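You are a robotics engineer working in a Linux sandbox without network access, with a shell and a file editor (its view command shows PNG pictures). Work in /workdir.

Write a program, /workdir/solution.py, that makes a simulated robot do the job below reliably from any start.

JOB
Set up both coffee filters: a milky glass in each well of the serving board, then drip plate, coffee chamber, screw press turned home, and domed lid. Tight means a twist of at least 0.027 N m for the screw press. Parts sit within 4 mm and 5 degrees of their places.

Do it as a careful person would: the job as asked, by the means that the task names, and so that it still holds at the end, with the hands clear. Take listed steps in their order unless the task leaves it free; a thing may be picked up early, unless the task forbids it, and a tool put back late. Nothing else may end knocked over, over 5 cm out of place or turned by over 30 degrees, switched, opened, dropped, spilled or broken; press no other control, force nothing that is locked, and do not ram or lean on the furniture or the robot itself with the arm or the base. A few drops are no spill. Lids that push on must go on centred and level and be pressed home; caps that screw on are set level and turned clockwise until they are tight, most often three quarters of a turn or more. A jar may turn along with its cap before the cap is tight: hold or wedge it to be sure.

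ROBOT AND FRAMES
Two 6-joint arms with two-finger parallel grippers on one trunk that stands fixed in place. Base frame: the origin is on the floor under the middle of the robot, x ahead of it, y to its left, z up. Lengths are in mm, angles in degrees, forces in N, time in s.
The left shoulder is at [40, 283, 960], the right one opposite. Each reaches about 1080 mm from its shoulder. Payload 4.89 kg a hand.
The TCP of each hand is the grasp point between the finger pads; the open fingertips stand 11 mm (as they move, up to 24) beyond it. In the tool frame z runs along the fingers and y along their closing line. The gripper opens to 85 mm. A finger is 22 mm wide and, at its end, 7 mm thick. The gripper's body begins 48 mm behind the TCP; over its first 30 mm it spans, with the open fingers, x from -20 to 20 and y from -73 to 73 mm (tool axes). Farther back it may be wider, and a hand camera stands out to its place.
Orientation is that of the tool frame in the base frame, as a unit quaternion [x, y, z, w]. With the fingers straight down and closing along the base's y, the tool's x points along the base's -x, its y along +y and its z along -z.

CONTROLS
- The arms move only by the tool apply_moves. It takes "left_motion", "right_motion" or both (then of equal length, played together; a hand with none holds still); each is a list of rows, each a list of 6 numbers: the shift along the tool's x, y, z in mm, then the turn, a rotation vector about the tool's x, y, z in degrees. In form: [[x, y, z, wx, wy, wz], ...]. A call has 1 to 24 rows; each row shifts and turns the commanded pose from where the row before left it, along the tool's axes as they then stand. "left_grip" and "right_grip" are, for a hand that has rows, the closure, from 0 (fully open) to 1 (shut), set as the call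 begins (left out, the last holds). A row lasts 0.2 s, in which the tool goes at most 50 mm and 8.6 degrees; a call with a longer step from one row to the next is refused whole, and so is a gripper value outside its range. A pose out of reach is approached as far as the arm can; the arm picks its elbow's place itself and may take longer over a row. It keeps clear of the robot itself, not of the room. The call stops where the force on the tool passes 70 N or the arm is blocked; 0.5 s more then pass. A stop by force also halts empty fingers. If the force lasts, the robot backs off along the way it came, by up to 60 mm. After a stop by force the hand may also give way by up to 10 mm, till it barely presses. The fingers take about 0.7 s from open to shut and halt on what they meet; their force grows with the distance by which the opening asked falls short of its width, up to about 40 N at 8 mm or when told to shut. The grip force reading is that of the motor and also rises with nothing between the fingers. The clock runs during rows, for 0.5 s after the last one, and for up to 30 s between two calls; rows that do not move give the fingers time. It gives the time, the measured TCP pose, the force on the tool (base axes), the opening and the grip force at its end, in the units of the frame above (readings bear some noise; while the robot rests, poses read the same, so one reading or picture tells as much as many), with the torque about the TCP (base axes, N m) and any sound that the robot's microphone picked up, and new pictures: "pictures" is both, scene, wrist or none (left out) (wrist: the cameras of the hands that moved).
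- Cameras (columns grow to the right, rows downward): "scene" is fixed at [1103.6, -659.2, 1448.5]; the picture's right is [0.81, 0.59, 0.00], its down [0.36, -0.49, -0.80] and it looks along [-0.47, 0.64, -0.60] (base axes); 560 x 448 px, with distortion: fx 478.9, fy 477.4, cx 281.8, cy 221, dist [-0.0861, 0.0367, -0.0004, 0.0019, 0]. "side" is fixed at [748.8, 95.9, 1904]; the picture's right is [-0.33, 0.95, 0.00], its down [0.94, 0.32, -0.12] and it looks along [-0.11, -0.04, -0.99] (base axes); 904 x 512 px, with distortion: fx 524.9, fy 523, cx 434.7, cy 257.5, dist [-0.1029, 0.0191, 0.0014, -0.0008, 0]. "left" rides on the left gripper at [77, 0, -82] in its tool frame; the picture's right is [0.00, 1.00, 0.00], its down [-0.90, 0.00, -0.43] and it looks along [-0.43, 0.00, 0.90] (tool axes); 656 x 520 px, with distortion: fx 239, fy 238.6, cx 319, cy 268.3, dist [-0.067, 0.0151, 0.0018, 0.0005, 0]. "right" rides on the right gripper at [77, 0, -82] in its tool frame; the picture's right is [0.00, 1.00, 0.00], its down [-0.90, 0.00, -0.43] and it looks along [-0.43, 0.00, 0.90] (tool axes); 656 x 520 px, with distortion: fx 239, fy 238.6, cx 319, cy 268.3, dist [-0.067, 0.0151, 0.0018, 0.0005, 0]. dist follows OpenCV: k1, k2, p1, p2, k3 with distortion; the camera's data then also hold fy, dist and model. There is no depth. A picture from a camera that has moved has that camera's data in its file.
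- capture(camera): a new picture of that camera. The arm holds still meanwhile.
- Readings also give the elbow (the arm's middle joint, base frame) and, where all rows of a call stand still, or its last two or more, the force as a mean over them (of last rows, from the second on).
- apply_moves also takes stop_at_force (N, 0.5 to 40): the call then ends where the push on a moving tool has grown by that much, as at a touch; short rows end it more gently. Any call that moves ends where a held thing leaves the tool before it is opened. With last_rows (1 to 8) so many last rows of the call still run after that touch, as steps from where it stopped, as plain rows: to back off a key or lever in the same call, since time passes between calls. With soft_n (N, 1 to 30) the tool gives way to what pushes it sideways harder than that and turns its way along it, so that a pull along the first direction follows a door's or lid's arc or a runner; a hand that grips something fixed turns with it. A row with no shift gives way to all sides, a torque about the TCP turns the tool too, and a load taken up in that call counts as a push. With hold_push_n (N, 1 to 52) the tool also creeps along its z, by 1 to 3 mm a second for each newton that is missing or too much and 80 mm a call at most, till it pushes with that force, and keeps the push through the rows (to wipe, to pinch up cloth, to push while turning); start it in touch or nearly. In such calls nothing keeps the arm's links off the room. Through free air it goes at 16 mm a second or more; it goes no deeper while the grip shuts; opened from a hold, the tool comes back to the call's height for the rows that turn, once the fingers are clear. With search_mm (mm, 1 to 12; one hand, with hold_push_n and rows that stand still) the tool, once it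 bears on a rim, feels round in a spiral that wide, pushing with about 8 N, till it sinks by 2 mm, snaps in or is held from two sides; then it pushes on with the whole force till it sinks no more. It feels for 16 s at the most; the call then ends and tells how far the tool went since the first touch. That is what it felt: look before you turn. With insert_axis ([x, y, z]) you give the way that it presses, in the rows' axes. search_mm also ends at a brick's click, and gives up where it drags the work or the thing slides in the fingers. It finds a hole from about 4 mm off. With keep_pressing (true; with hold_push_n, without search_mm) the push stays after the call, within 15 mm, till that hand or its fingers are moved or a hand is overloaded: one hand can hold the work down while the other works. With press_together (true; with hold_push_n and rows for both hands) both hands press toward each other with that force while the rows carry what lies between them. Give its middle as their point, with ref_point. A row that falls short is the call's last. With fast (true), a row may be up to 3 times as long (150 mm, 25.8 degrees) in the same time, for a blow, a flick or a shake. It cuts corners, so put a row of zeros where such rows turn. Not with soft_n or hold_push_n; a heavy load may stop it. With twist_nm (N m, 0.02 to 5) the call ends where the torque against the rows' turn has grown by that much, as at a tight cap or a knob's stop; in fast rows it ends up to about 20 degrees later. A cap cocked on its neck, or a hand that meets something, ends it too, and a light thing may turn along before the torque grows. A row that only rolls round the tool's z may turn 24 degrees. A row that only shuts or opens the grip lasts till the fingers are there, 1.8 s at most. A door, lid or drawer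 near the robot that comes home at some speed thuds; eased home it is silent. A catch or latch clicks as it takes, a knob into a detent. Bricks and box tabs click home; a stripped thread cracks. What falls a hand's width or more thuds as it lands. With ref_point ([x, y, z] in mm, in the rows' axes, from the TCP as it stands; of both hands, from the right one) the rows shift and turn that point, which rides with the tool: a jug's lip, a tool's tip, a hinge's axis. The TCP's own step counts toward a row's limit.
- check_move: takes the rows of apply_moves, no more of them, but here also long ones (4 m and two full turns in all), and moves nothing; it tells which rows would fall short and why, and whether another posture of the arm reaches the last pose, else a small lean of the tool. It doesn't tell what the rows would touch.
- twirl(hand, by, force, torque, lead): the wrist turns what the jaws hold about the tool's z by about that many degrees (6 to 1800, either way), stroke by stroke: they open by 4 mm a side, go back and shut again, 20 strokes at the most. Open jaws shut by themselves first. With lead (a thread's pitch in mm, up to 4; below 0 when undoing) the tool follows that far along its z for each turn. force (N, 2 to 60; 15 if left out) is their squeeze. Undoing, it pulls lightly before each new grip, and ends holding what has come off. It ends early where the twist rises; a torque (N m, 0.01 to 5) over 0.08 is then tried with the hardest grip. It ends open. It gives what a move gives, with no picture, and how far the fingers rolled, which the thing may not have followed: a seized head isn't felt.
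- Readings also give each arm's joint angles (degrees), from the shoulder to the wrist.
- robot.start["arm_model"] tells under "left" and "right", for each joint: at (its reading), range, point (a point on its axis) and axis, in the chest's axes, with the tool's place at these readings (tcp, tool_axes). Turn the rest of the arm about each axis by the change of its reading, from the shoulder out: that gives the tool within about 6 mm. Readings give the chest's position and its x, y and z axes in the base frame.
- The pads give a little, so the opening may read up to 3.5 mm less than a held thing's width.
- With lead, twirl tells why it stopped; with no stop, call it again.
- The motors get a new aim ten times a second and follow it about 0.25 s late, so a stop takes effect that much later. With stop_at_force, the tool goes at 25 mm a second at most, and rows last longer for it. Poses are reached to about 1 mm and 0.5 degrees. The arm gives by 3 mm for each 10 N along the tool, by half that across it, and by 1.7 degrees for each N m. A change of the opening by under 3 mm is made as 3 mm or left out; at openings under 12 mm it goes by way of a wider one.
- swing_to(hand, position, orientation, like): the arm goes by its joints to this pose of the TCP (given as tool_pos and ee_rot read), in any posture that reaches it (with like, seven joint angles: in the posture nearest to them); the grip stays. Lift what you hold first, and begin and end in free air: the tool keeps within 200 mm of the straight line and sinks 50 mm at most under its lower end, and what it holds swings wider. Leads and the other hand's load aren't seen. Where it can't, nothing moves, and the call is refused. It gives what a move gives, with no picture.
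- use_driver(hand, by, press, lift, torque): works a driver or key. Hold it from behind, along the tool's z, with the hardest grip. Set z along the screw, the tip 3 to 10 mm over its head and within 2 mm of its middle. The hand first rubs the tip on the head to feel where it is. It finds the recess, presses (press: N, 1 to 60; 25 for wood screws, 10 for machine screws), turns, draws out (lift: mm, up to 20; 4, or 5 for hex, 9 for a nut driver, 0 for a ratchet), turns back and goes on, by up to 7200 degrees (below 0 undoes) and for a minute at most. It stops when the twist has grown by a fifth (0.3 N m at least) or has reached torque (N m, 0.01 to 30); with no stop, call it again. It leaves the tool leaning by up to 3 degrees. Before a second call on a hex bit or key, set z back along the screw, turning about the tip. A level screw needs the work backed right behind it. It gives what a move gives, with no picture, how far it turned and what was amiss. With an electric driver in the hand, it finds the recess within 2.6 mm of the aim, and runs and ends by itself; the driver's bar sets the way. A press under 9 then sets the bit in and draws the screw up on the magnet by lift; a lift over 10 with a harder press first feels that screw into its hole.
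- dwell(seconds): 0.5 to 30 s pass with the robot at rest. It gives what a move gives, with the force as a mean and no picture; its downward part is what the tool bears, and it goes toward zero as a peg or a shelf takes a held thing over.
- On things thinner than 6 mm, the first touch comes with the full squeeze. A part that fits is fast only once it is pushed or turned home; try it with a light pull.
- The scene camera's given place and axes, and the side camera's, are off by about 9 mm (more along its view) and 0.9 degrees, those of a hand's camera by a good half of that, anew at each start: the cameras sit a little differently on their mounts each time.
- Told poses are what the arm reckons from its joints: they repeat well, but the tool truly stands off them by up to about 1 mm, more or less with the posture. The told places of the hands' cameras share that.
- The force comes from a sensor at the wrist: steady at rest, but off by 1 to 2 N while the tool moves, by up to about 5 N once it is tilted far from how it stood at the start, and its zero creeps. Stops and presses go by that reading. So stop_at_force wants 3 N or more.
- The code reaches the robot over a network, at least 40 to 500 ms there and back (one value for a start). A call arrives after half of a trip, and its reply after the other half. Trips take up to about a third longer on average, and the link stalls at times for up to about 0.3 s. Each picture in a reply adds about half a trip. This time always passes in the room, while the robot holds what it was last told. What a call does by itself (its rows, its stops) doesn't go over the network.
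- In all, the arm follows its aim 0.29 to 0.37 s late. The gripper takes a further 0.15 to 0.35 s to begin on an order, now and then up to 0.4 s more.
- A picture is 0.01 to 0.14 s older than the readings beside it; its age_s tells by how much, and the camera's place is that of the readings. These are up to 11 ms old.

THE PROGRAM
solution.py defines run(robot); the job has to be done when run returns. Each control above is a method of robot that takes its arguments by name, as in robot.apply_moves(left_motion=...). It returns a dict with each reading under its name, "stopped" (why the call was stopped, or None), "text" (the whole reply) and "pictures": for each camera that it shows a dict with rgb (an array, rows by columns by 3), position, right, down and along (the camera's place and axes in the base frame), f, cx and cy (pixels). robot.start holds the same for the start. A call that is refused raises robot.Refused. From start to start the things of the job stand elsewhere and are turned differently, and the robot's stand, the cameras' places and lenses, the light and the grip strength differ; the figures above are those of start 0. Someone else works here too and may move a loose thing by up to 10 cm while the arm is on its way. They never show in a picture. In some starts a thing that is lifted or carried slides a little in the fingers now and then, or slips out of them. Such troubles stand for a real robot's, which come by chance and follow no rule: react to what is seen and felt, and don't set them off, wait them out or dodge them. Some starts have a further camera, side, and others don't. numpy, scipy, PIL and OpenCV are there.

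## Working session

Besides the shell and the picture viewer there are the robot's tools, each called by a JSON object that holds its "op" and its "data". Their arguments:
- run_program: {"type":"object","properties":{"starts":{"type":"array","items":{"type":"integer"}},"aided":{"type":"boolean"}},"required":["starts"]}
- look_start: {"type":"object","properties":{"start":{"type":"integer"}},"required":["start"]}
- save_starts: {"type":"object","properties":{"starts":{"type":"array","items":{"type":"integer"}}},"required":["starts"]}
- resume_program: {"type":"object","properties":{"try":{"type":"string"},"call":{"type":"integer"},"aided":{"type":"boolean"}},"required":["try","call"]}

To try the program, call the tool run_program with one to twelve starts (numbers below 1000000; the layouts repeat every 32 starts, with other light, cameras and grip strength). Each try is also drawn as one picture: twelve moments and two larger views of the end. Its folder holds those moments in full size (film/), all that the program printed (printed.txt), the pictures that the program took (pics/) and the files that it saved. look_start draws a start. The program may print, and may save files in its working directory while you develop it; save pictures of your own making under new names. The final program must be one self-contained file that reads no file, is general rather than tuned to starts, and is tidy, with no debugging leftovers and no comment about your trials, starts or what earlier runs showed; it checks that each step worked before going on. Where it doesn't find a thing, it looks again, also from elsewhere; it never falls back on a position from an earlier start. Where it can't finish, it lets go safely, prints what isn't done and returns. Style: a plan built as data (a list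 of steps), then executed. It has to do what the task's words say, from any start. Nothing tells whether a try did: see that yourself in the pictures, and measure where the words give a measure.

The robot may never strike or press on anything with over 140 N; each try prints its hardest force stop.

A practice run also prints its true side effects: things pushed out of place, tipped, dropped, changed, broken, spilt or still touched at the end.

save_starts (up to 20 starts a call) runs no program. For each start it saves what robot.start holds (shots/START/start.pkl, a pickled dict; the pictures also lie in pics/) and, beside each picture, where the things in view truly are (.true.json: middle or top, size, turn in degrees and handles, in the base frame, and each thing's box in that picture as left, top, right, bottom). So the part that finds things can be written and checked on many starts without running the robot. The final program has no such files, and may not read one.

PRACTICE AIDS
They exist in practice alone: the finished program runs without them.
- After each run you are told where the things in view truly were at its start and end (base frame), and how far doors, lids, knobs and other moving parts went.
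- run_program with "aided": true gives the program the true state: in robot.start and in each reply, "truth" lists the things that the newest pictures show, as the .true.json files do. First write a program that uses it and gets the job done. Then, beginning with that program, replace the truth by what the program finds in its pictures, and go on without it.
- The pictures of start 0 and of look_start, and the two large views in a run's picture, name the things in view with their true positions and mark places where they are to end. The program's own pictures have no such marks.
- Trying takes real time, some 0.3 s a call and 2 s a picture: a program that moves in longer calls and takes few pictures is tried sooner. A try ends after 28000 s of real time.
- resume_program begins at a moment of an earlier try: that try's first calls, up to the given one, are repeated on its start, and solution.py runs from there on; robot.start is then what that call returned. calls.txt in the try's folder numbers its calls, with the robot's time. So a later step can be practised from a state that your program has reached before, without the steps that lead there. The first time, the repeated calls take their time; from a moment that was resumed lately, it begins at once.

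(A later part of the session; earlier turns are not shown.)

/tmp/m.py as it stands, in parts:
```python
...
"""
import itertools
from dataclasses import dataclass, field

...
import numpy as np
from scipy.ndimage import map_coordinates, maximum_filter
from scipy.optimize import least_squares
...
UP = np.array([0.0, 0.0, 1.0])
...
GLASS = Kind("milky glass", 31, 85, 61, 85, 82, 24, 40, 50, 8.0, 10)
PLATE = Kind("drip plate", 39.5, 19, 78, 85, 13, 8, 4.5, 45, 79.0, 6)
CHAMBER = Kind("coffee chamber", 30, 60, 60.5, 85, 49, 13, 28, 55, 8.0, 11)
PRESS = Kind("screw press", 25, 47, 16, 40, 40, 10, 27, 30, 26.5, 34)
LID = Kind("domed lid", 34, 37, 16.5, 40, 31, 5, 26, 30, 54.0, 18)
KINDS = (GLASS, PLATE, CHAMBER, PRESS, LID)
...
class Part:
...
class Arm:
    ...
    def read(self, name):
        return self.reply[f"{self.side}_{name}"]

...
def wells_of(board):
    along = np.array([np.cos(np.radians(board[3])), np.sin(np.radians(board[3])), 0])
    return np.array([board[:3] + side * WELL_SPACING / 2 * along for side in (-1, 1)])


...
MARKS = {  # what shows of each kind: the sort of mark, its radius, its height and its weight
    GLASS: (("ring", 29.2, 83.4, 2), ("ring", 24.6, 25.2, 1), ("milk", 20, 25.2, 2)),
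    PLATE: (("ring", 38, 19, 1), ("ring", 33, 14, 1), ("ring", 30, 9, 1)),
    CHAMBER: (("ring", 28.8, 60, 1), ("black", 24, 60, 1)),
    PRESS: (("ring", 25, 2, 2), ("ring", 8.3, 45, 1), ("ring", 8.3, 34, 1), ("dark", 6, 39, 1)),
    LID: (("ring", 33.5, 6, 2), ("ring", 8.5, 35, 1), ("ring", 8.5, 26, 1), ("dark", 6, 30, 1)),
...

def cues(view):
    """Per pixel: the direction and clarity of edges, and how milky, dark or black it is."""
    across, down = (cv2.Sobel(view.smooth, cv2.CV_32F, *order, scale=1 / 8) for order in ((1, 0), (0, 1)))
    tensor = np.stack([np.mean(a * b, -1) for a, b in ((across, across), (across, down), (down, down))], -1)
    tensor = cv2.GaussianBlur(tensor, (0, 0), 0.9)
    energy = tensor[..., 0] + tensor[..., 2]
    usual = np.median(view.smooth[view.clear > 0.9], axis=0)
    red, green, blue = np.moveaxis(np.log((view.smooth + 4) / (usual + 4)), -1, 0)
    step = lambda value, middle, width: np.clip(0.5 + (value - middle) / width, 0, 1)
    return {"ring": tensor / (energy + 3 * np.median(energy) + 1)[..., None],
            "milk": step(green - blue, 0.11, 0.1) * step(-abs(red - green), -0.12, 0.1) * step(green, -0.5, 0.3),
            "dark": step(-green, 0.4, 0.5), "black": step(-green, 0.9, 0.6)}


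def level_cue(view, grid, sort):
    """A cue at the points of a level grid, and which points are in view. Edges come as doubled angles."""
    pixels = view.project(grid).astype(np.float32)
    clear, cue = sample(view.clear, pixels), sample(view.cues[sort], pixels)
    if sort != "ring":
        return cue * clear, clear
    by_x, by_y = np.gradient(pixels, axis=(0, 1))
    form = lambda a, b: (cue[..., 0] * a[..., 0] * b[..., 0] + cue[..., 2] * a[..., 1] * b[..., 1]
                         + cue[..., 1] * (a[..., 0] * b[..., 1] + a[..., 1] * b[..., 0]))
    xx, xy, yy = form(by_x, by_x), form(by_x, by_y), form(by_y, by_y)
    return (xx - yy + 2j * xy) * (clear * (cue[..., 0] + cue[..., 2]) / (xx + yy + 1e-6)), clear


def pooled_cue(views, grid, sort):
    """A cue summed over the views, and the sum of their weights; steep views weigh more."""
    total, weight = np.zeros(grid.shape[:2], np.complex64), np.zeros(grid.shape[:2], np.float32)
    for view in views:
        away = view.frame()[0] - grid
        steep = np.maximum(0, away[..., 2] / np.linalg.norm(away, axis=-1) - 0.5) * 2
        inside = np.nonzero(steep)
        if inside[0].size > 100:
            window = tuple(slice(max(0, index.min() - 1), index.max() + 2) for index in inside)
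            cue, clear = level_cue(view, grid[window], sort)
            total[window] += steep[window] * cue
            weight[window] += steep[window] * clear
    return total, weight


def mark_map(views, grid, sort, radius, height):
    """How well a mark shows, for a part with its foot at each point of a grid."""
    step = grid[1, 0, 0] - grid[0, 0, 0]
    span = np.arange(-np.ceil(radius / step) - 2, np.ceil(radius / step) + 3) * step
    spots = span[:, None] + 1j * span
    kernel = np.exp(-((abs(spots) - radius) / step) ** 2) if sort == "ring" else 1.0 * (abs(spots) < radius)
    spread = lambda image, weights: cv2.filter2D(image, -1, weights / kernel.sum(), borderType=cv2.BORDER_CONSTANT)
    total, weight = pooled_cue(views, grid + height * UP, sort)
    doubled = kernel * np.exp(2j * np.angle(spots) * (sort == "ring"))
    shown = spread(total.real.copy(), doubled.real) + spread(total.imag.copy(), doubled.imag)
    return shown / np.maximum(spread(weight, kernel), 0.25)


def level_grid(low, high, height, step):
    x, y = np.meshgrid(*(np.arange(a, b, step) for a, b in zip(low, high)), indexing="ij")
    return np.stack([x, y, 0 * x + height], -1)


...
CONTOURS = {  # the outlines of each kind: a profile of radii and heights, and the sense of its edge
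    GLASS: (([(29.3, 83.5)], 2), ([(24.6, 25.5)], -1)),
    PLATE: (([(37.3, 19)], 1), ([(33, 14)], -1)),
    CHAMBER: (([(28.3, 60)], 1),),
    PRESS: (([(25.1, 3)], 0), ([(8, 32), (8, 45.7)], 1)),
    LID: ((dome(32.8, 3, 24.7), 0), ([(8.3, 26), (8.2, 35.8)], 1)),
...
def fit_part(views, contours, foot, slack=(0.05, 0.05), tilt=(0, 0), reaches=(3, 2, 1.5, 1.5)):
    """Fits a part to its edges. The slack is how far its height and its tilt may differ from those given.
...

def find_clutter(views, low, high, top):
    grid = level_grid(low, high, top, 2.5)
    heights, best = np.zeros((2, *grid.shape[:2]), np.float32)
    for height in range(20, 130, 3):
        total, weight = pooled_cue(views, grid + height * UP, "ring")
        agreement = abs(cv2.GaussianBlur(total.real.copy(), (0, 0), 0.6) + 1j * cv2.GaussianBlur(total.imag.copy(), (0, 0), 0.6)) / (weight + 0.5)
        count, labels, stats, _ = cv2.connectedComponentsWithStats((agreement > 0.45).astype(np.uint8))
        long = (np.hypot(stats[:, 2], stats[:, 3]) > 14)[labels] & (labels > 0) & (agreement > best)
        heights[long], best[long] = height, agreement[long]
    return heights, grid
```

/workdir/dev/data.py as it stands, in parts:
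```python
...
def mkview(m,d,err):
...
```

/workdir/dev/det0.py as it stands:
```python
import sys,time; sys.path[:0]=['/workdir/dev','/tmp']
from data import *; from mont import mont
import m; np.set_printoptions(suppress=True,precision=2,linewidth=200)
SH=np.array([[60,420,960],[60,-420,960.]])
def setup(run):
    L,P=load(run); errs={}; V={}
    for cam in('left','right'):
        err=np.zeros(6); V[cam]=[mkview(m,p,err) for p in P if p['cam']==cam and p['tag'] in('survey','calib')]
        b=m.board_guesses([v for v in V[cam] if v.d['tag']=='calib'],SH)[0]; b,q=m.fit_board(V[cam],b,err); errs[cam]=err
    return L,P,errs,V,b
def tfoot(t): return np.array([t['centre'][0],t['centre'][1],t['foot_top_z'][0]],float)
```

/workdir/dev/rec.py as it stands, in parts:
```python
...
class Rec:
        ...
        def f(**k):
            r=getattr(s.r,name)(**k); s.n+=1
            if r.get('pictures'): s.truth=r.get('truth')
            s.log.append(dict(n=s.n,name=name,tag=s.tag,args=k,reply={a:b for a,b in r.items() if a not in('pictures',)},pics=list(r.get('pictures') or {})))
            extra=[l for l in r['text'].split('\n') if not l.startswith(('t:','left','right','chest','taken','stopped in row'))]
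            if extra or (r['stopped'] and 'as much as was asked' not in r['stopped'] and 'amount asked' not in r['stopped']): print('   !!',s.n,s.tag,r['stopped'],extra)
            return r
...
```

View /workdir/v/a.png

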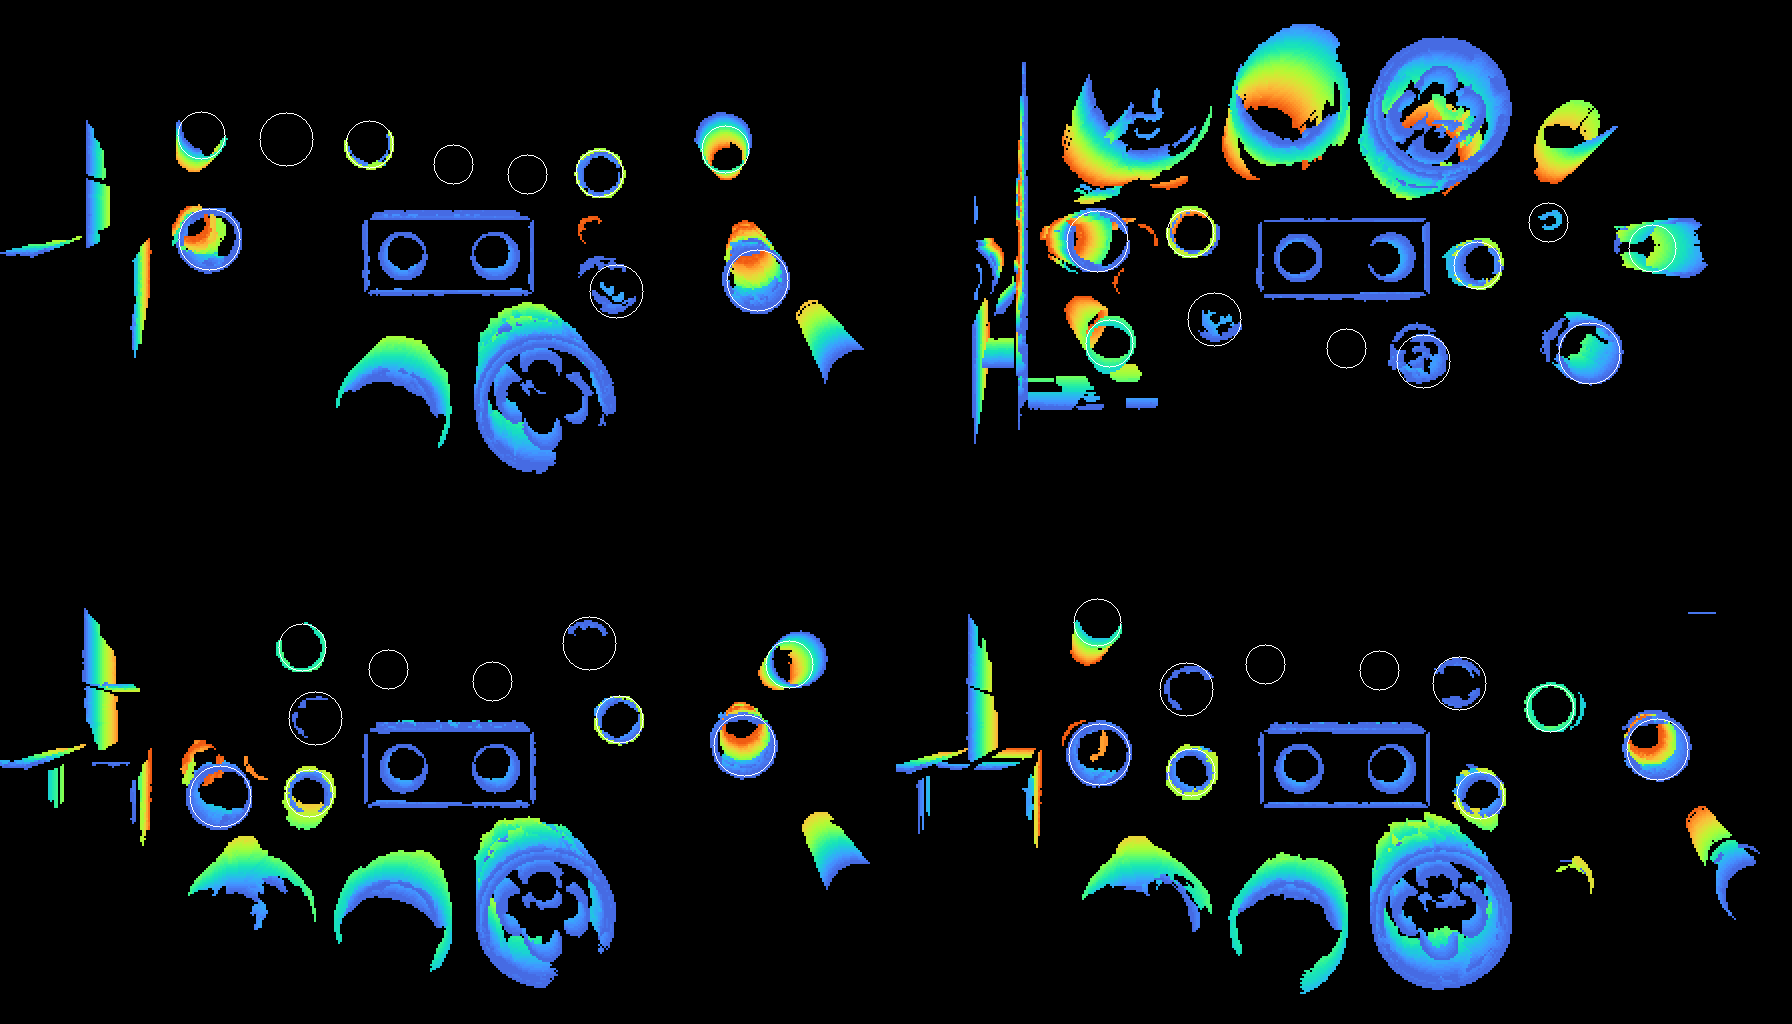

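```bash
cd /workdir && python3 - <<'E'
s=open('src/c_find.py').read()
s=s[:s.index('\n\ndef find_clutter')]
s=s.replace("steep = np.maximum(0, away[..., 2] / np.linalg.norm(away, axis=-1) - 0.5) * 2","steep = np.maximum(0, away[..., 2] / np.linalg.norm(away, axis=-1) - 0.35) / 0.65")
a=s.index('def mark_map('); b=s.index('def level_grid')
s=s[:a]+'''def mark_map(cue, step, sort, radius):
    """How well a ring or a disc shows in a pooled cue, with its middle at each point of the grid."""
    total, weight = cue
    span = np.arange(-np.ceil(radius / step) - 2, np.ceil(radius / step) + 3) * step
    spots = span[:, None] + 1j * span
    kernel = np.exp(-((abs(spots) - radius) / step) ** 2) if sort == "ring" else 1.0 * (abs(spots) < radius)
    spread = lambda image, weights: cv2.filter2D(image, -1, weights / kernel.sum(), borderType=cv2.BORDER_CONSTANT)
    doubled = kernel * np.exp(2j * np.angle(spots) * (sort == "ring"))
    shown = spread(total.real.copy(), doubled.real) + spread(total.imag.copy(), doubled.imag)
    return shown / np.maximum(spread(weight, kernel), 0.3)


def peaks(scores, least, size):
    return zip(*np.nonzero((scores > least) & (scores == maximum_filter(scores, size))))


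'''+s[b:]
s+='''

def find_rims(views, low, high, top):
    """Level rims of any size, as rows of x, y, radius and top: the bowls, dishes and glasses on the counter."""
    step, radii, found = 3.0, np.arange(27, 100, 3), []
    grid = level_grid(low, high, top, step)
    for height in range(15, 150, 5):
        cue = pooled_cue(views, grid + height * UP, "ring")
        cue = cue[0], cue[1] + 0.3
        maps = np.array([mark_map(cue, step, "ring", radius) for radius in radii])
        found += [(maps[:, i, j].max(), *grid[i, j, :2], radii[maps[:, i, j].argmax()], top + height)
                  for i, j in peaks(maps.max(0), 0.2, 9)]
    rims = []
    for score, x, y, radius, height in sorted(found, reverse=True):
        if all(np.hypot(x - rim[0], y - rim[1]) > max(radius, rim[2]) + 0.5 * min(radius, rim[2]) for rim in rims):
            rims.append((x, y, radius, height, score))
    return np.array(rims)
'''
open('src/c_find.py','w').write(s)
E
cat src/a_core.py src/b_view.py src/c_find.py > /tmp/m.py; cat > /tmp/t4.py <<'E'
import sys; sys.path[:0]=['/workdir/dev']
from det0 import *
for run in('010_start0','014_start1','014_start8','014_start9'):
    L,P,errs,V,b=setup('/workdir/runs/'+run); V=V['left']+V['right']
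    for v in V: v.cues=m.cues(v)
    T=L[0]['reply']['truth']; tall=abs(np.sin(np.radians(b[3])))>.5; half=np.array([320,560] if tall else [560,320])
    t0=time.time(); R=m.find_rims(V,b[:2]-half,b[:2]+half,b[2]); print(run,time.time()-t0)
    out=[]
    for r in R:
        if any(np.hypot(*(r[:2]-t['centre'][:2]))<25 for t in T if t['name'] in [k.name for k in m.KINDS]): continue
        d=r[:2]-b[:2]; d=d if tall else np.array([-d[1],d[0]])
        out.append('(%.0f,%.0f r%.0f h%.0f %.2f)'%(*d,r[2],r[3]-b[2],r[4]))
    print(*out)
E
python3 /tmp/t4.py
```

```text
010_start0 10.094083309173584
(184,118 r78 h25 0.78) (199,-71 r72 h50 0.74) (-2,58 r27 h15 0.68) (-2,-59 r27 h15 0.67) (151,508 r39 h25 0.56) (193,-248 r84 h65 0.46) (76,457 r27 h110 0.43) (142,277 r30 h95 0.41) (70,-422 r36 h65 0.34) (52,-560 r39 h40 0.31) (319,169 r48 h25 0.30) (10,247 r27 h80 0.27) (-8,322 r27 h80 0.27) (-26,-248 r30 h50 0.26) (91,247 r27 h130 0.26) (91,-179 r42 h140 0.25) (-98,-536 r93 h35 0.24) (88,85 r42 h120 0.23) (10,-413 r27 h60 0.23) (91,292 r27 h140 0.22) (313,391 r51 h60 0.22) (13,-464 r27 h50 0.22) (130,-500 r36 h65 0.21) (-77,46 r27 h15 0.20)
014_start1 8.514148235321045
(185,118 r78 h25 0.81) (194,-71 r69 h55 0.74) (-1,-59 r27 h15 0.71) (-1,58 r27 h15 0.68) (23,-335 r27 h90 0.65) (146,277 r33 h90 0.63) (194,-251 r84 h65 0.54) (161,523 r42 h15 0.48) (137,469 r33 h55 0.44) (116,424 r30 h90 0.38) (20,-269 r27 h115 0.36) (203,310 r48 h15 0.35) (320,151 r36 h25 0.33) (-61,196 r27 h140 0.32) (-94,-431 r27 h50 0.30) (-178,-284 r27 h70 0.28) (-145,-431 r27 h50 0.28) (212,-431 r30 h35 0.27) (92,367 r27 h130 0.27) (119,-323 r30 h145 0.27) (-196,-434 r27 h40 0.26) (-220,-263 r33 h20 0.26) (65,-431 r30 h40 0.26) (-256,-434 r27 h30 0.26) (11,319 r27 h110 0.26) (-76,274 r27 h95 0.25) (320,328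 r60 h80 0.25) (125,-17 r36 h140 0.25) (83,559 r27 h55 0.24) (-64,-335 r30 h125 0.23) (-220,-380 r30 h15 0.23) (218,538 r33 h85 0.23) (-313,-353 r27 h125 0.23) (-217,-314 r27 h15 0.23) (-181,-338 r27 h65 0.22) (-109,-368 r36 h80 0.22) (-307,-434 r27 h30 0.21) (308,49 r60 h20 0.21) (-238,541 r48 h15 0.21) (-298,187 r57 h75 0.20)
014_start8 9.132231950759888
(184,121 r78 h25 0.79) (199,-71 r72 h50 0.78) (-2,58 r27 h15 0.68) (-2,-59 r27 h15 0.65) (151,508 r39 h25 0.62) (142,274 r33 h95 0.53) (199,-251 r84 h60 0.53) (76,463 r27 h110 0.48) (-8,-311 r27 h125 0.38) (46,-560 r42 h55 0.32) (28,-398 r27 h140 0.31) (319,166 r45 h25 0.30) (37,442 r27 h145 0.28) (85,-431 r42 h50 0.27) (97,292 r27 h135 0.27) (88,-89 r45 h145 0.27) (-14,-227 r27 h115 0.27) (-101,-527 r90 h60 0.26) (97,-170 r45 h145 0.25) (58,226 r39 h145 0.25) (-173,-230 r33 h25 0.22) (-299,211 r45 h20 0.22) (319,-137 r75 h55 0.22) (85,73 r60 h115 0.22) (-128,-413 r27 h60 0.22) (223,244 r48 h25 0.22) (-65,310 r27 h90 0.21) (22,-470 r33 h45 0.21)
014_start9 9.231838941574097
(184,121 r78 h25 0.82) (199,-71 r72 h50 0.77) (1,-59 r27 h15 0.68) (1,58 r27 h15 0.68) (145,277 r33 h95 0.63) (154,508 r39 h25 0.58) (193,-248 r84 h65 0.54) (85,460 r27 h110 0.41) (-182,-242 r27 h110 0.32) (97,238 r30 h135 0.31) (316,175 r51 h40 0.29) (46,-557 r36 h75 0.28) (70,127 r42 h145 0.27) (190,310 r39 h55 0.26) (43,-416 r30 h130 0.26) (-98,-536 r87 h70 0.24) (85,-188 r27 h145 0.24) (-188,-365 r30 h15 0.23) (229,247 r45 h15 0.23) (-236,-395 r30 h15 0.22) (-41,322 r30 h80 0.22) (319,361 r27 h45 0.21) (-236,-548 r27 h15 0.21) (13,-473 r27 h75 0.20) (193,559 r39 h35 0.20) (-260,526 r66 h20 0.20)
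```

```bash
cd /workdir && python3 - <<'E'
s=open('src/c_find.py').read()
s=s[:s.index('\n\ndef find_rims')]
s=s.replace("def cues(view):","def cues(view):").replace("view.cues[sort]","cues(view)[sort]").replace("def cues(view):","@functools.lru_cache(maxsize=24)\ndef cues(view):")
s+='''

def likeness(views, grid, marks):
    """How much the pictures look as if a thing with these marks had its foot at each point of a grid."""
    step, total = grid[1, 0, 0] - grid[0, 0, 0], 0
    for sort, radius, height, weight in marks:
        shown = mark_map(pooled_cue(views, grid + height * UP, sort), step, sort, radius)
        total = total + weight * np.log(np.maximum(shown, 0.01))
    return np.exp(total / sum(mark[3] for mark in marks))


def find_parts(views, low, high, top, least=0.3):
    """The parts that stand on the counter within a rectangle, each with its score, the clearest first."""
    grid, candidates, found = level_grid(low - 45, high + 45, top, 1.5), [], []
    for kind in KINDS:
        scores = likeness(views, grid, MARKS[kind])
        candidates += [(scores[index] / USUAL_LIKENESS[kind], Part(kind, grid[index])) for index in peaks(scores, least, 21)]
    for score, part in sorted(candidates, key=lambda entry: -entry[0]):
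        if np.all((low < part.foot[:2]) & (part.foot[:2] < high)) and all(gap_between(part, other) > -12 for _, other in found):
            part.foot, _, support = fit_part(views, CONTOURS[part.kind], part.foot)
            found.append((score, part)); part.support = support
    return found


def gap_between(one, other):
    return np.linalg.norm((one.foot - other.foot)[:2]) - one.kind.radius - other.kind.radius


def find_rims(views, low, high, top, taken):
    """Level rims of any size, as rows of x, y, radius and top: the bowls, dishes and glasses on the counter."""
    step, radii, candidates, rims = 3.0, np.arange(27, 100, 3), [], []
    grid = level_grid(low, high, top, step)
    for height in range(15, 150, 5):
        total, weight = pooled_cue(views, grid + height * UP, "ring")
        maps = np.array([mark_map((total, weight + 0.3), step, "ring", radius) for radius in radii])
        candidates += [(maps[:, i, j].max(), *grid[i, j, :2], radii[maps[:, i, j].argmax()], top + height)
                       for i, j in peaks(maps.max(0), 0.3, 9)]
    for _, x, y, radius, height in sorted(candidates, reverse=True):
        if all(np.hypot(x - other[0], y - other[1]) > radius + other[2] - 15 for other in (*rims, *taken)):
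            patch = level_grid(np.array([x, y]) - radius - 9, np.array([x, y]) + radius + 10, height, step)
            middle = slice(len(patch) // 2 - 1, len(patch) // 2 + 2)
            scores = [mark_map(pooled_cue([view], patch, "ring"), step, "ring", radius)[middle, middle].max() for view in views]
            if sorted(scores)[-2] > 0.35:
                rims.append((x, y, radius + 2, height + 5))
    return np.reshape(rims, (-1, 4))
'''
s=s.replace('''

@functools''','''
USUAL_LIKENESS = {GLASS: 0.75, PLATE: 0.75, CHAMBER: 0.88, PRESS: 0.6, LID: 0.6}


@functools''',1)
open('src/c_find.py','w').write(s)
s=open('src/a_core.py').read()
s=s.replace("import itertools\n","import functools\nimport itertools\n").replace("from scipy.ndimage import map_coordinates, maximum_filter","from scipy.ndimage import maximum_filter")
open('src/a_core.py','w').write(s)
E
cat src/a_core.py src/b_view.py src/c_find.py > /tmp/m.py; cat > /tmp/t5.py <<'E'
import sys; sys.path[:0]=['/workdir/dev']
from det0 import *
from collections import defaultdict
good=defaultdict(list); bad=defaultdict(list); miss=[]
names={k.name:k for k in m.KINDS}
for run in sys.argv[1:]:
    L,P,errs,V,b=setup('/workdir/runs/'+run); V=V['left']+V['right']
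    T=L[0]['reply']['truth']; tall=abs(np.sin(np.radians(b[3])))>.5; half=np.array([260,500] if tall else [500,260])
    t0=time.time(); F=m.find_parts(V,b[:2]-half,b[:2]+half,b[2])
    def ok(p,T): return any(t['name']==p.kind.name and np.linalg.norm(tfoot(t)-p.foot)<5 for t in T)
    print(run,'%.1fs'%(time.time()-t0),*['%s%s %.2f/%.2f'%('' if ok(p,T) else 'X ',p.kind.name[-4:],s,p.support) for s,p in F])
    taken=[(*p.foot[:2],p.kind.radius) for s,p in F if ok(p,T)]+[(*w[:2],50) for w in m.wells_of(b)]
    R=m.find_rims(V,b[:2]-half-60,b[:2]+half+60,b[2],taken); print('   rims',*['(%.0f,%.0f r%.0f h%.0f)'%(*(r[:2]-b[:2]),r[2],r[3]-b[2]) for r in R])
    for p in P:
        step=p['tag'].split(' ')[0]
        if step in('hover','low','down'):
            k=names[p['tag'].split(' ',1)[1]]; v=mkview(m,p,errs[p['cam']])
            t=min([t for t in p['truth'] if t['name']==k.name],key=lambda t:np.linalg.norm(np.array(t['centre'])-v.hand[0])); f=tfoot(t)
            F=m.find_parts([v],f[:2]-130,f[:2]+130,b[2]); hit=False
            for s,q in F:
                if ok(q,p['truth']):
                    if np.linalg.norm(q.foot-f)<5: hit=True; good[k.name,step].append((s,q.support))
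                    else: good[q.kind.name,'other'].append((s,q.support))
                elif min(np.linalg.norm(q.foot[:2]-w[:2]) for w in m.wells_of(b))>60: bad[q.kind.name].append((round(s,2),round(q.support,2),run[-2:],p['n']))
            if not hit: miss.append((run,p['n'],p['tag'],[(round(s,2),q.kind.name) for s,q in F if np.linalg.norm(q.foot-f)<30]))
for k in sorted(good): a=np.array(good[k]); print(k,len(a),'score',np.percentile(a[:,0],[0,20,50]),'supp',np.percentile(a[:,1],[0,20,50]))
for k in bad: print(k,len(bad[k]),[tuple(float(y) if i<2 else y for i,y in enumerate(x)) for x in sorted(bad[k],reverse=True)[:5]])
print(miss)
E
python3 /tmp/t5.py 010_start0 014_start1 014_start8 014_start9
```

```text
010_start0 8.2s lass 1.07/0.69 mber 1.05/1.00  lid 1.02/0.90 late 1.01/0.71 ress 1.01/0.67 mber 0.98/0.60 ress 0.97/0.63 lass 0.89/0.54 late 0.88/0.57  lid 0.76/0.73 X mber 0.50/0.20 X late 0.49/0.23 X mber 0.44/0.23 X late 0.41/0.13 X mber 0.38/0.21 X mber 0.38/0.26 X mber 0.37/0.13
   rims (184,118 r80 h30) (199,-71 r74 h55) (151,508 r41 h30) (193,-248 r86 h70) (142,277 r32 h100)
014_start1 8.1s mber 1.05/0.84 ress 1.03/0.62 mber 1.03/0.56  lid 1.02/0.79 lass 1.01/0.74  lid 1.00/0.67 lass 0.99/0.62 ress 0.98/0.70 late 0.92/0.61 late 0.89/0.62 X late 0.49/0.23 X late 0.47/0.19 X late 0.47/0.24 X late 0.42/0.15 X late 0.41/0.19 X late 0.41/0.15 X mber 0.39/0.22
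   rims (118,-185 r80 h30) (-71,-194 r71 h60) (277,-146 r35 h95) (-251,-194 r86 h70)
014_start8 8.7s mber 1.06/0.73 lass 1.05/0.84 mber 1.05/0.70 ress 1.01/0.60  lid 1.01/0.75 ress 1.01/0.67  lid 0.97/0.74 late 0.95/0.64 lass 0.91/0.76 late 0.85/0.65 X late 0.49/0.24 X late 0.46/0.21 X late 0.40/0.13 X mber 0.37/0.22 X mber 0.34/0.13
   rims (184,121 r80 h30) (199,-71 r74 h55) (151,508 r41 h30) (142,274 r35 h100) (199,-251 r86 h65)
014_start9 8.6s lass 1.09/0.83  lid 1.08/0.87 mber 1.05/0.77 ress 1.05/0.72 mber 1.04/0.73  lid 1.01/0.87 ress 1.00/0.74 late 0.96/0.59 late 0.88/0.67 lass 0.84/0.84 X late 0.49/0.22 X late 0.47/0.22 X late 0.43/0.23 X late 0.41/0.13 X mber 0.40/0.21 X mber 0.40/0.16 X mber 0.35/0.17
   rims (184,121 r80 h30) (199,-71 r74 h55) (145,277 r35 h100) (154,508 r41 h30) (193,-248 r86 h70) (97,238 r32 h140)
('coffee chamber', 'down') 8 score [0.65 0.98 1.01] supp [0.87 0.89 0.97]
('coffee chamber', 'hover') 8 score [0.98 1.03 1.05] supp [0.97 1.   1.  ]
('coffee chamber', 'low') 6 score [1.02 1.04 1.07] supp [1. 1. 1.]
('coffee chamber', 'other') 7 score [0.74 0.86 0.97] supp [0.96 0.97 1.  ]
('domed lid', 'down') 6 score [0.75 0.77 0.88] supp [0.79 0.8  0.82]
('domed lid', 'hover') 6 score [0.85 1.02 1.05] supp [0.8  0.87 0.92]
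('domed lid', 'low') 4 score [0.85 0.94 1.01] supp [0.89 0.93 0.95]
('domed lid', 'other') 40 score [0.75 0.87 0.97] supp [0.58 0.77 0.83]
('drip plate', 'down') 8 score [0.66 0.95 0.98] supp [0.79 0.83 0.86]
('drip plate', 'hover') 8 score [0.98 0.99 1.01] supp [0.66 0.74 0.89]
('drip plate', 'low') 6 score [1.   1.05 1.06] supp [0.77 0.89 0.93]
('drip plate', 'other') 9 score [0.91 0.97 0.99] supp [0.89 0.91 0.93]
('milky glass', 'down') 8 score [0.73 0.74 0.75] supp [0.53 0.56 0.63]
('milky glass', 'hover') 7 score [0.7  0.82 0.88] supp [0.93 0.94 0.94]
('milky glass', 'low') 4 score [0.81 0.85 0.92] supp [0.89 0.92 0.93]
('screw press', 'down') 7 score [0.9  0.91 0.94] supp [0.61 0.62 0.65]
('screw press', 'hover') 7 score [0.67 0.78 0.87] supp [0.73 0.79 0.86]
('screw press', 'low') 5 score [0.74 0.79 0.81] supp [0.8  0.81 0.82]
('screw press', 'other') 16 score [0.69 0.89 1.04] supp [0.65 0.76 0.8 ]
drip plate 40 [(0.9100000262260437, 0.23, 't9', 69), (0.8799999952316284, 0.27, 't1', 80), (0.8399999737739563, 0.22, 't9', 70), (0.800000011920929, 0.25, 't1', 32), (0.7599999904632568, 0.32, 't1', 20)]
coffee chamber 35 [(0.5899999737739563, 0.29, 't1', 68), (0.5600000023841858, 0.32, 't0', 56), (0.5299999713897705, 0.23, 't8', 42), (0.5299999713897705, 0.22, 't8', 43), (0.5199999809265137, 0.34, 't1', 81)]
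domed lid 1 [(0.5099999904632568, 0.56, 't0', 194)]
screw press 2 [(0.6100000143051147, 0.29, 't8', 70), (0.5600000023841858, 0.41, 't9', 32)]
[('014_start8', 30, 'hover milky glass', [(np.float32(0.45), 'drip plate')]), ('014_start8', 31, 'low milky glass', [(np.float32(0.45), 'drip plate')]), ('014_start9', 30, 'hover milky glass', [(np.float32(0.53), 'drip plate')]), ('014_start9', 31, 'low milky glass', [(np.float32(0.5), 'drip plate')])]
```

```bash
cd /workdir; ls; ls runs; wc -l src/* dev/*; cat src/a_core.py
```

```text
dev
lst.py
pics
runs
shots
solution.py
src
start0
v
002_start1
003_start0
004_start0
005_start0
006_start0
007_start0
008_start0
009_start2
010_start0
011_start0
012_start0
013_start0
014_start1
014_start8
014_start9
  317 src/a_core.py
  201 src/b_view.py
  176 src/c_find.py
  174 dev/aided1.py
  173 dev/aided2.py
   28 dev/data.py
   11 dev/det0.py
    1 dev/e0.npy
   19 dev/e1.py
   39 dev/e2.py
   31 dev/e3.py
   17 dev/e4.py
   14 dev/e5.py
   25 dev/exp_peck.py
   28 dev/exp_peck2.py
   45 dev/exp_twist.py
   57 dev/lib0.py
   10 dev/mont.py
   16 dev/rec.py
    4 dev/stubview.py
   50 dev/vis0.py
 1436 total
"""Sets up two drip coffee filters on a serving board.

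Lengths are in mm, angles in degrees, forces in N. A hand's pose is the array
[x, y, z, yaw, lean]: the TCP, the turn about the vertical, and the lean about the closing line.
"""
import functools
import itertools
from dataclasses import dataclass, field

import cv2
import numpy as np
from scipy.ndimage import maximum_filter
from scipy.optimize import least_squares
from scipy.spatial.transform import Rotation

UP = np.array([0.0, 0.0, 1.0])
FULL_OPENING = 85.0


class Unfinished(Exception):
    """A step cannot be completed."""


# ---------------------------------------------------------------- the things

@dataclass(frozen=True)
class Kind:
    """A round part. Heights count from its foot."""
    name: str
    radius: float
    height: float
    width: float      # between the pads when it is held
    opening: float    # of the jaws on the way to it
    hold: float       # height of the grip
    bite: float       # length of pad below the grip
    floor: float      # the fingertips stay above this height
    max_lean: float
    rise: float       # its foot above the foot of what it is set on
    entry: float      # how far it sinks from the first possible touch to its seat


GLASS = Kind("milky glass", 31, 85, 61, 85, 82, 24, 40, 50, 8.0, 10)
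PLATE = Kind("drip plate", 39.5, 19, 78, 85, 13, 8, 4.5, 45, 79.0, 6)
CHAMBER = Kind("coffee chamber", 30, 60, 60.5, 85, 49, 13, 28, 55, 8.0, 11)
PRESS = Kind("screw press", 25, 47, 16, 40, 40, 10, 27, 30, 26.5, 34)
LID = Kind("domed lid", 34, 37, 16.5, 40, 31, 5, 26, 30, 54.0, 18)
KINDS = (GLASS, PLATE, CHAMBER, PRESS, LID)

BOARD_LENGTH, BOARD_WIDTH, BOARD_HEIGHT = 210.0, 94.0, 17.0
WELL_RADIUS, WELL_SPACING = 28.5, 116.0


@dataclass(eq=False)
class Part:
    kind: Kind
    foot: np.ndarray


@dataclass
class World:
    """What is known of the counter and of what stands on it."""
    top: float = 0.0
    wells: np.ndarray = None
    loose: list = field(default_factory=list)
    stacks: tuple = field(default_factory=lambda: ([], []))
    clutter: np.ndarray = field(default_factory=lambda: np.zeros((0, 4)))

    def parts(self):
        return self.loose + self.stacks[0] + self.stacks[1]

    def obstacles(self, without=()):
        """Upright cylinders, as rows of x, y, radius and top."""
        rows = [[*p.foot[:2], p.kind.radius, p.foot[2] + p.kind.height]
                for p in self.parts() if p not in without]
        for share in np.linspace(-0.15, 1.15, 5):
            spot = self.wells[0] + share * (self.wells[1] - self.wells[0])
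            rows.append([*spot, 0.6 * BOARD_WIDTH, self.top + BOARD_HEIGHT])
        return np.vstack([rows, self.clutter])


# ---------------------------------------------------------------- the hand's shape

def wrap(angle):
    return (angle + 180.0) % 360.0 - 180.0


def tool_axes(pose):
    """The tool's axes as columns, for one pose or for an array of them."""
    yaw, lean = np.radians(pose[..., 3]), np.radians(pose[..., 4])
    ahead = np.stack([np.cos(yaw), np.sin(yaw), 0 * yaw], -1)
    cos, sin = np.cos(lean)[..., None], np.sin(lean)[..., None]
    return np.stack([-cos * ahead - sin * UP, np.cross(UP, ahead), sin * ahead - cos * UP], -1)


def raised(pose, height):
    return pose + np.array([0, 0, height, 0, 0])


def fingertip(opening):
    """How far the fingertips stand beyond the TCP; the fingers swing on links 57 mm long."""
    return np.sqrt(57.15 ** 2 - (opening / 2 - 5.7) ** 2) - 32.7


def hand_balls(opening):
    """The hand as balls in the tool frame: rows of x, y, z and radius."""
    half, tip = opening / 2, fingertip(opening)
    finger = [(7, half + 4, tip - 4, 4), (5, half + 7, tip - 13, 7), (5, half + 7, tip - 27, 7),
              (8, half + 19, tip - 47, 12), (8, half / 2 + 38, tip - 68, 12), (8, 56, tip - 92, 12)]
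    balls = [(sx * x, sy * y, z, r) for x, y, z, r in finger for sx in (-1, 1) for sy in (-1, 1)]
    balls += [(0, 0, -75, 27), (0, 0, -120, 42), (0, 0, -165, 42), (0, 0, -210, 48),
              (-42, 0, -98, 24), (55, 0, -110, 14), (84, 0, -98, 23)]
    return np.array(balls, float)


def grip_offset(kind, lean):
    """The TCP of a hand at yaw 0 that holds a part, seen from the part's foot."""
    axes = tool_axes(np.array([0, 0, 0, 0, lean], float))
    on_pad = np.array([5 * np.sin(np.radians(lean)) * (kind.bite < 12), 0, fingertip(kind.width) - kind.bite])
    offset = kind.hold * UP - axes @ on_pad
    lowest = offset[2] + min(axes[2] @ [x, 0, fingertip(kind.width)] for x in (-11, 11))
    return offset + max(0.0, kind.floor - lowest) * UP


def hand_at(foot, offset, yaw, lean):
    """The poses that put a part's foot at a place; the arguments may be arrays."""
    yaw, lean = np.broadcast_arrays(np.asarray(yaw, float), lean)
    cos, sin = np.cos(np.radians(yaw)), np.sin(np.radians(yaw))
    x, y, z = np.moveaxis(offset, -1, 0)
    return np.stack([foot[0] + cos * x - sin * y, foot[1] + sin * x + cos * y, foot[2] + z + 0 * yaw, yaw, lean], -1)


# ---------------------------------------------------------------- an arm

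class Arm:
    """One arm: its reach, its moves and its camera."""

    def __init__(self, robot, side, world):
        self.robot, self.side, self.world = robot, side, world
        self.reply = robot.start
        model = robot.start["arm_model"][side]
        points, axes = np.array(model["point"]), np.array(model["axis"])
        link = lambda a, b: np.linalg.norm(np.cross(points[b] - points[a], axes[1]))
        neck = (points[6] - points[5]) @ axes[5]
        self.base = points[0] + robot.start["chest position"]
        self.span = link(1, 3) + link(3, 4)
        self.sideways = (points[5] - points[0]) @ axes[1]
        self.neck = abs(neck)
        self.length = np.linalg.norm(model["tcp"] - points[5] - neck * axes[5])
        self.roll_limit = model["range"][6][1] - 8
        self.mounts = []
        self.camera_error = np.zeros(6)
        self.load = np.zeros((0, 4))
        self.take_reading()
        self.home = self.pose.copy()

    def read(self, name):
        return self.reply[f"{self.side}_{name}"]

    def told_frame(self):
        return np.array(self.read("tool_pos"), float), Rotation.from_quat(self.read("ee_rot")).as_matrix()

    def take_reading(self):
        """Takes the measured pose as the one that the next rows start from."""
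        self.aim = self.told_frame()

    @property
    def pose(self):
        place, axes = self.aim
        yaw = np.degrees(np.arctan2(-axes[0, 1], axes[1, 1]))
        pose = np.array([*place, yaw, np.degrees(np.arctan2(-axes[2, 0], -axes[2, 2]))])
        return self.unwound(pose)

    def heading(self, place):
        away = place[..., :2] - self.base[:2]
        distance = np.linalg.norm(away, axis=-1)
        return np.degrees(np.arctan2(away[..., 1], away[..., 0]) - np.arcsin(self.sideways / distance))

    def unwound(self, pose):
        """The same pose, with the yaw that the wrist gets to without passing its stop."""
        pose = np.array(pose, float)
        heading = self.heading(pose)
        pose[..., 3] = heading + wrap(pose[..., 3] - heading)
        return pose

    def wrist(self, pose):
        """The two corners of the wrist, the arm's spare length, and the roll of the last joint."""
        axes = tool_axes(pose)
        outer = pose[..., :3] - self.length * axes[..., 2]
        heading = np.radians(self.heading(outer))
        across = np.stack([-np.sin(heading), np.cos(heading), 0 * heading], -1)
        ahead = np.cross(axes[..., 2], across)
        ahead /= np.linalg.norm(ahead, axis=-1, keepdims=True)
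        inner = outer - self.neck * ahead - self.sideways * across
        spare = self.span - np.linalg.norm(inner - self.base, axis=-1)
        roll = np.arctan2(-np.sum(axes[..., 1] * ahead, -1), np.sum(axes[..., 1] * np.cross(ahead, axes[..., 2]), -1))
        return outer, inner, spare, np.degrees(roll)

    def spare(self, pose):
        """The arm's spare length at a pose; below zero it is out of reach."""
        _, _, spare, roll = self.wrist(pose)
        return np.where(abs(roll) > self.roll_limit, -1000.0, spare)

    def within_reach(self, pose, spare=2.0):
        """The pose, drawn toward the shoulder as far as it is out of reach."""
        pose = np.array(pose, float)
        for _ in range(4):
            inward = self.base[:2] - pose[..., :2]
            short = np.maximum(0, spare - self.wrist(pose)[2])[..., None]
            pose[..., :2] += 1.05 * short * inward / np.linalg.norm(inward, axis=-1, keepdims=True)
        return pose

    def balls(self, poses, opening, load):
        """Centres and radii of the balls that enclose wrist, hand and load at each pose."""
        shape = np.vstack([hand_balls(opening), load])
        centres = poses[:, None, :3] + np.einsum("nij,bj->nbi", tool_axes(poses), shape[:, :3])
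        outer, inner, _, _ = self.wrist(poses)
        joints = np.stack([outer, (outer + inner) / 2, inner, 0.85 * inner + 0.15 * self.base], 1)
        return np.concatenate([centres, joints], 1), np.r_[shape[:, 3], 62, 70, 62, 50]

    def clearance(self, poses, opening, obstacles):
        """The gap between the hand and the nearest obstacle at each pose."""
        centres, radii = self.balls(poses, opening, np.zeros((0, 4)))
        gap = np.min((centres[..., 2] - radii - self.world.top)[:, radii > 10], axis=1)
        for x, y, radius, top in obstacles:
            aside = np.hypot(centres[..., 0] - x, centres[..., 1] - y) - radius
            above = centres[..., 2] - top
            distance = np.hypot(np.maximum(aside, 0), np.maximum(above, 0)) + np.minimum(np.maximum(aside, above), 0)
            gap = np.minimum(gap, np.min(distance - radii, axis=1))
        return gap

    def route(self, start, goal, opening, load, obstacles, margin=14.0):
        """Poses from start to goal, straight in plan and as high as the obstacles ask."""
        start, goal = self.unwound(start), self.unwound(goal)
        count = int(max(np.linalg.norm((goal - start)[:2]) / 8, np.max(abs(goal - start)[3:]) / 4)) + 2
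        poses = np.linspace(start, goal, count)
        centres, radii = self.balls(poses, opening, load)
        lift = np.zeros(count)
        for x, y, radius, top in obstacles:
            over = np.hypot(centres[..., 0] - x, centres[..., 1] - y) < radius + radii + margin
            lift = np.maximum(lift, np.max(over * (top + margin + radii - centres[..., 2]), axis=1))
        need = poses[:, 2] + lift
        poses[:, 2] = np.minimum(np.maximum.accumulate(need), np.maximum.accumulate(need[::-1])[::-1])
        return np.vstack([start, poses, goal])

    def call(self, rows, opening=None, look=False, **options):
        """Plays rows; returns why the call was stopped, or None."""
        if opening is not None:
            options[f"{self.side}_grip"] = float(np.clip(1 - opening / FULL_OPENING, 0, 1))
        if look:
            options["pictures"] = "wrist"
        self.reply = self.robot.apply_moves(**{f"{self.side}_motion": rows}, **options)
        return self.reply["stopped"]

    def follow(self, poses, look=False, **options):
        """Moves through poses, one row each; returns why the move was stopped, or None."""
        frames = [(pose[:3].copy(), tool_axes(pose)) for pose in poses]
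        frames += frames[-1:] * (2 if look else 0)
        while frames:
            batch, frames, rows = frames[:24], frames[24:], []
            for place, axes in batch:
                turn = Rotation.from_matrix(self.aim[1].T @ axes).as_rotvec(degrees=True)
                rows.append(np.r_[self.aim[1].T @ (place - self.aim[0]), turn].tolist())
                self.aim = place, axes
            stopped = self.call(rows, look=look and not frames, **options)
            if stopped or np.linalg.norm(self.told_frame()[0] - self.aim[0]) > 8:
                self.take_reading()
            if stopped:
                return stopped
        return None

    def glide(self, path, pace=40.0, **options):
        """Moves along a path at up to pace mm a row, slower at its ends and corners."""
        path = np.vstack([self.pose, path])
        steps = np.diff(path, axis=0)
        rows = np.maximum(np.linalg.norm(steps[:, :3], axis=1) / pace, np.linalg.norm(steps[:, 3:], axis=1) / 7.5)
        if pace > 15:
            rows = np.maximum(rows, abs(steps[:, 2]) / 25)
        clock = np.r_[0, np.cumsum(rows + 1e-9)]
        ticks = np.linspace(0, clock[-1], int(np.ceil(clock[-1] + 1e-6)) + 1)
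        if pace > 15 and clock[-1] > 1:
            ticks = np.r_[0, ticks[1] / 3, ticks[1:-1], clock[-1] - ticks[1] / 3, clock[-1]]
        poses = np.stack([np.interp(ticks[1:], clock, column) for column in path.T], -1)
        return self.follow(poses, **options)

    def travel(self, goal, opening=None, without=(), **options):
        """Goes to a pose over everything that stands in the way."""
        width = max(self.read("grip_width"), opening or 0)
        path = self.route(self.pose, goal, width, self.load, self.world.obstacles(without))
        return self.glide(self.within_reach(path), 30.0 if len(self.load) else 45.0, opening=opening, **options)

    def grip(self, opening, look=False):
        self.call([[0.0] * 6], opening=opening, look=look)
        return self.read("grip_width")

    def view(self):
        """The hand camera's picture from the last call, or else a new one."""
        picture = (self.reply.get("pictures") or {}).get(self.side)
        if picture is None:
            picture = self.robot.capture(camera=self.side)["pictures"][self.side]
        view = View(picture, self.camera_error)
        place, axes = self.told_frame()
        self.mounts.append(np.c_[axes.T @ view.told_axes, axes.T @ (view.told_place - place)])
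        mount = np.mean(self.mounts, axis=0)
        axes = view.told_axes @ orthonormal(mount[:, :3]).T
        view.hand = view.told_place - axes @ mount[:, 3], axes
        view.cover(hand_balls(self.read("grip_width")))
        return view

    def settle(self, view):
        """In free air the camera's place tells the hand's pose better than the readings do."""
        self.aim = view.hand


def orthonormal(matrix):
    left, _, right = np.linalg.svd(matrix)
    return left @ right
```

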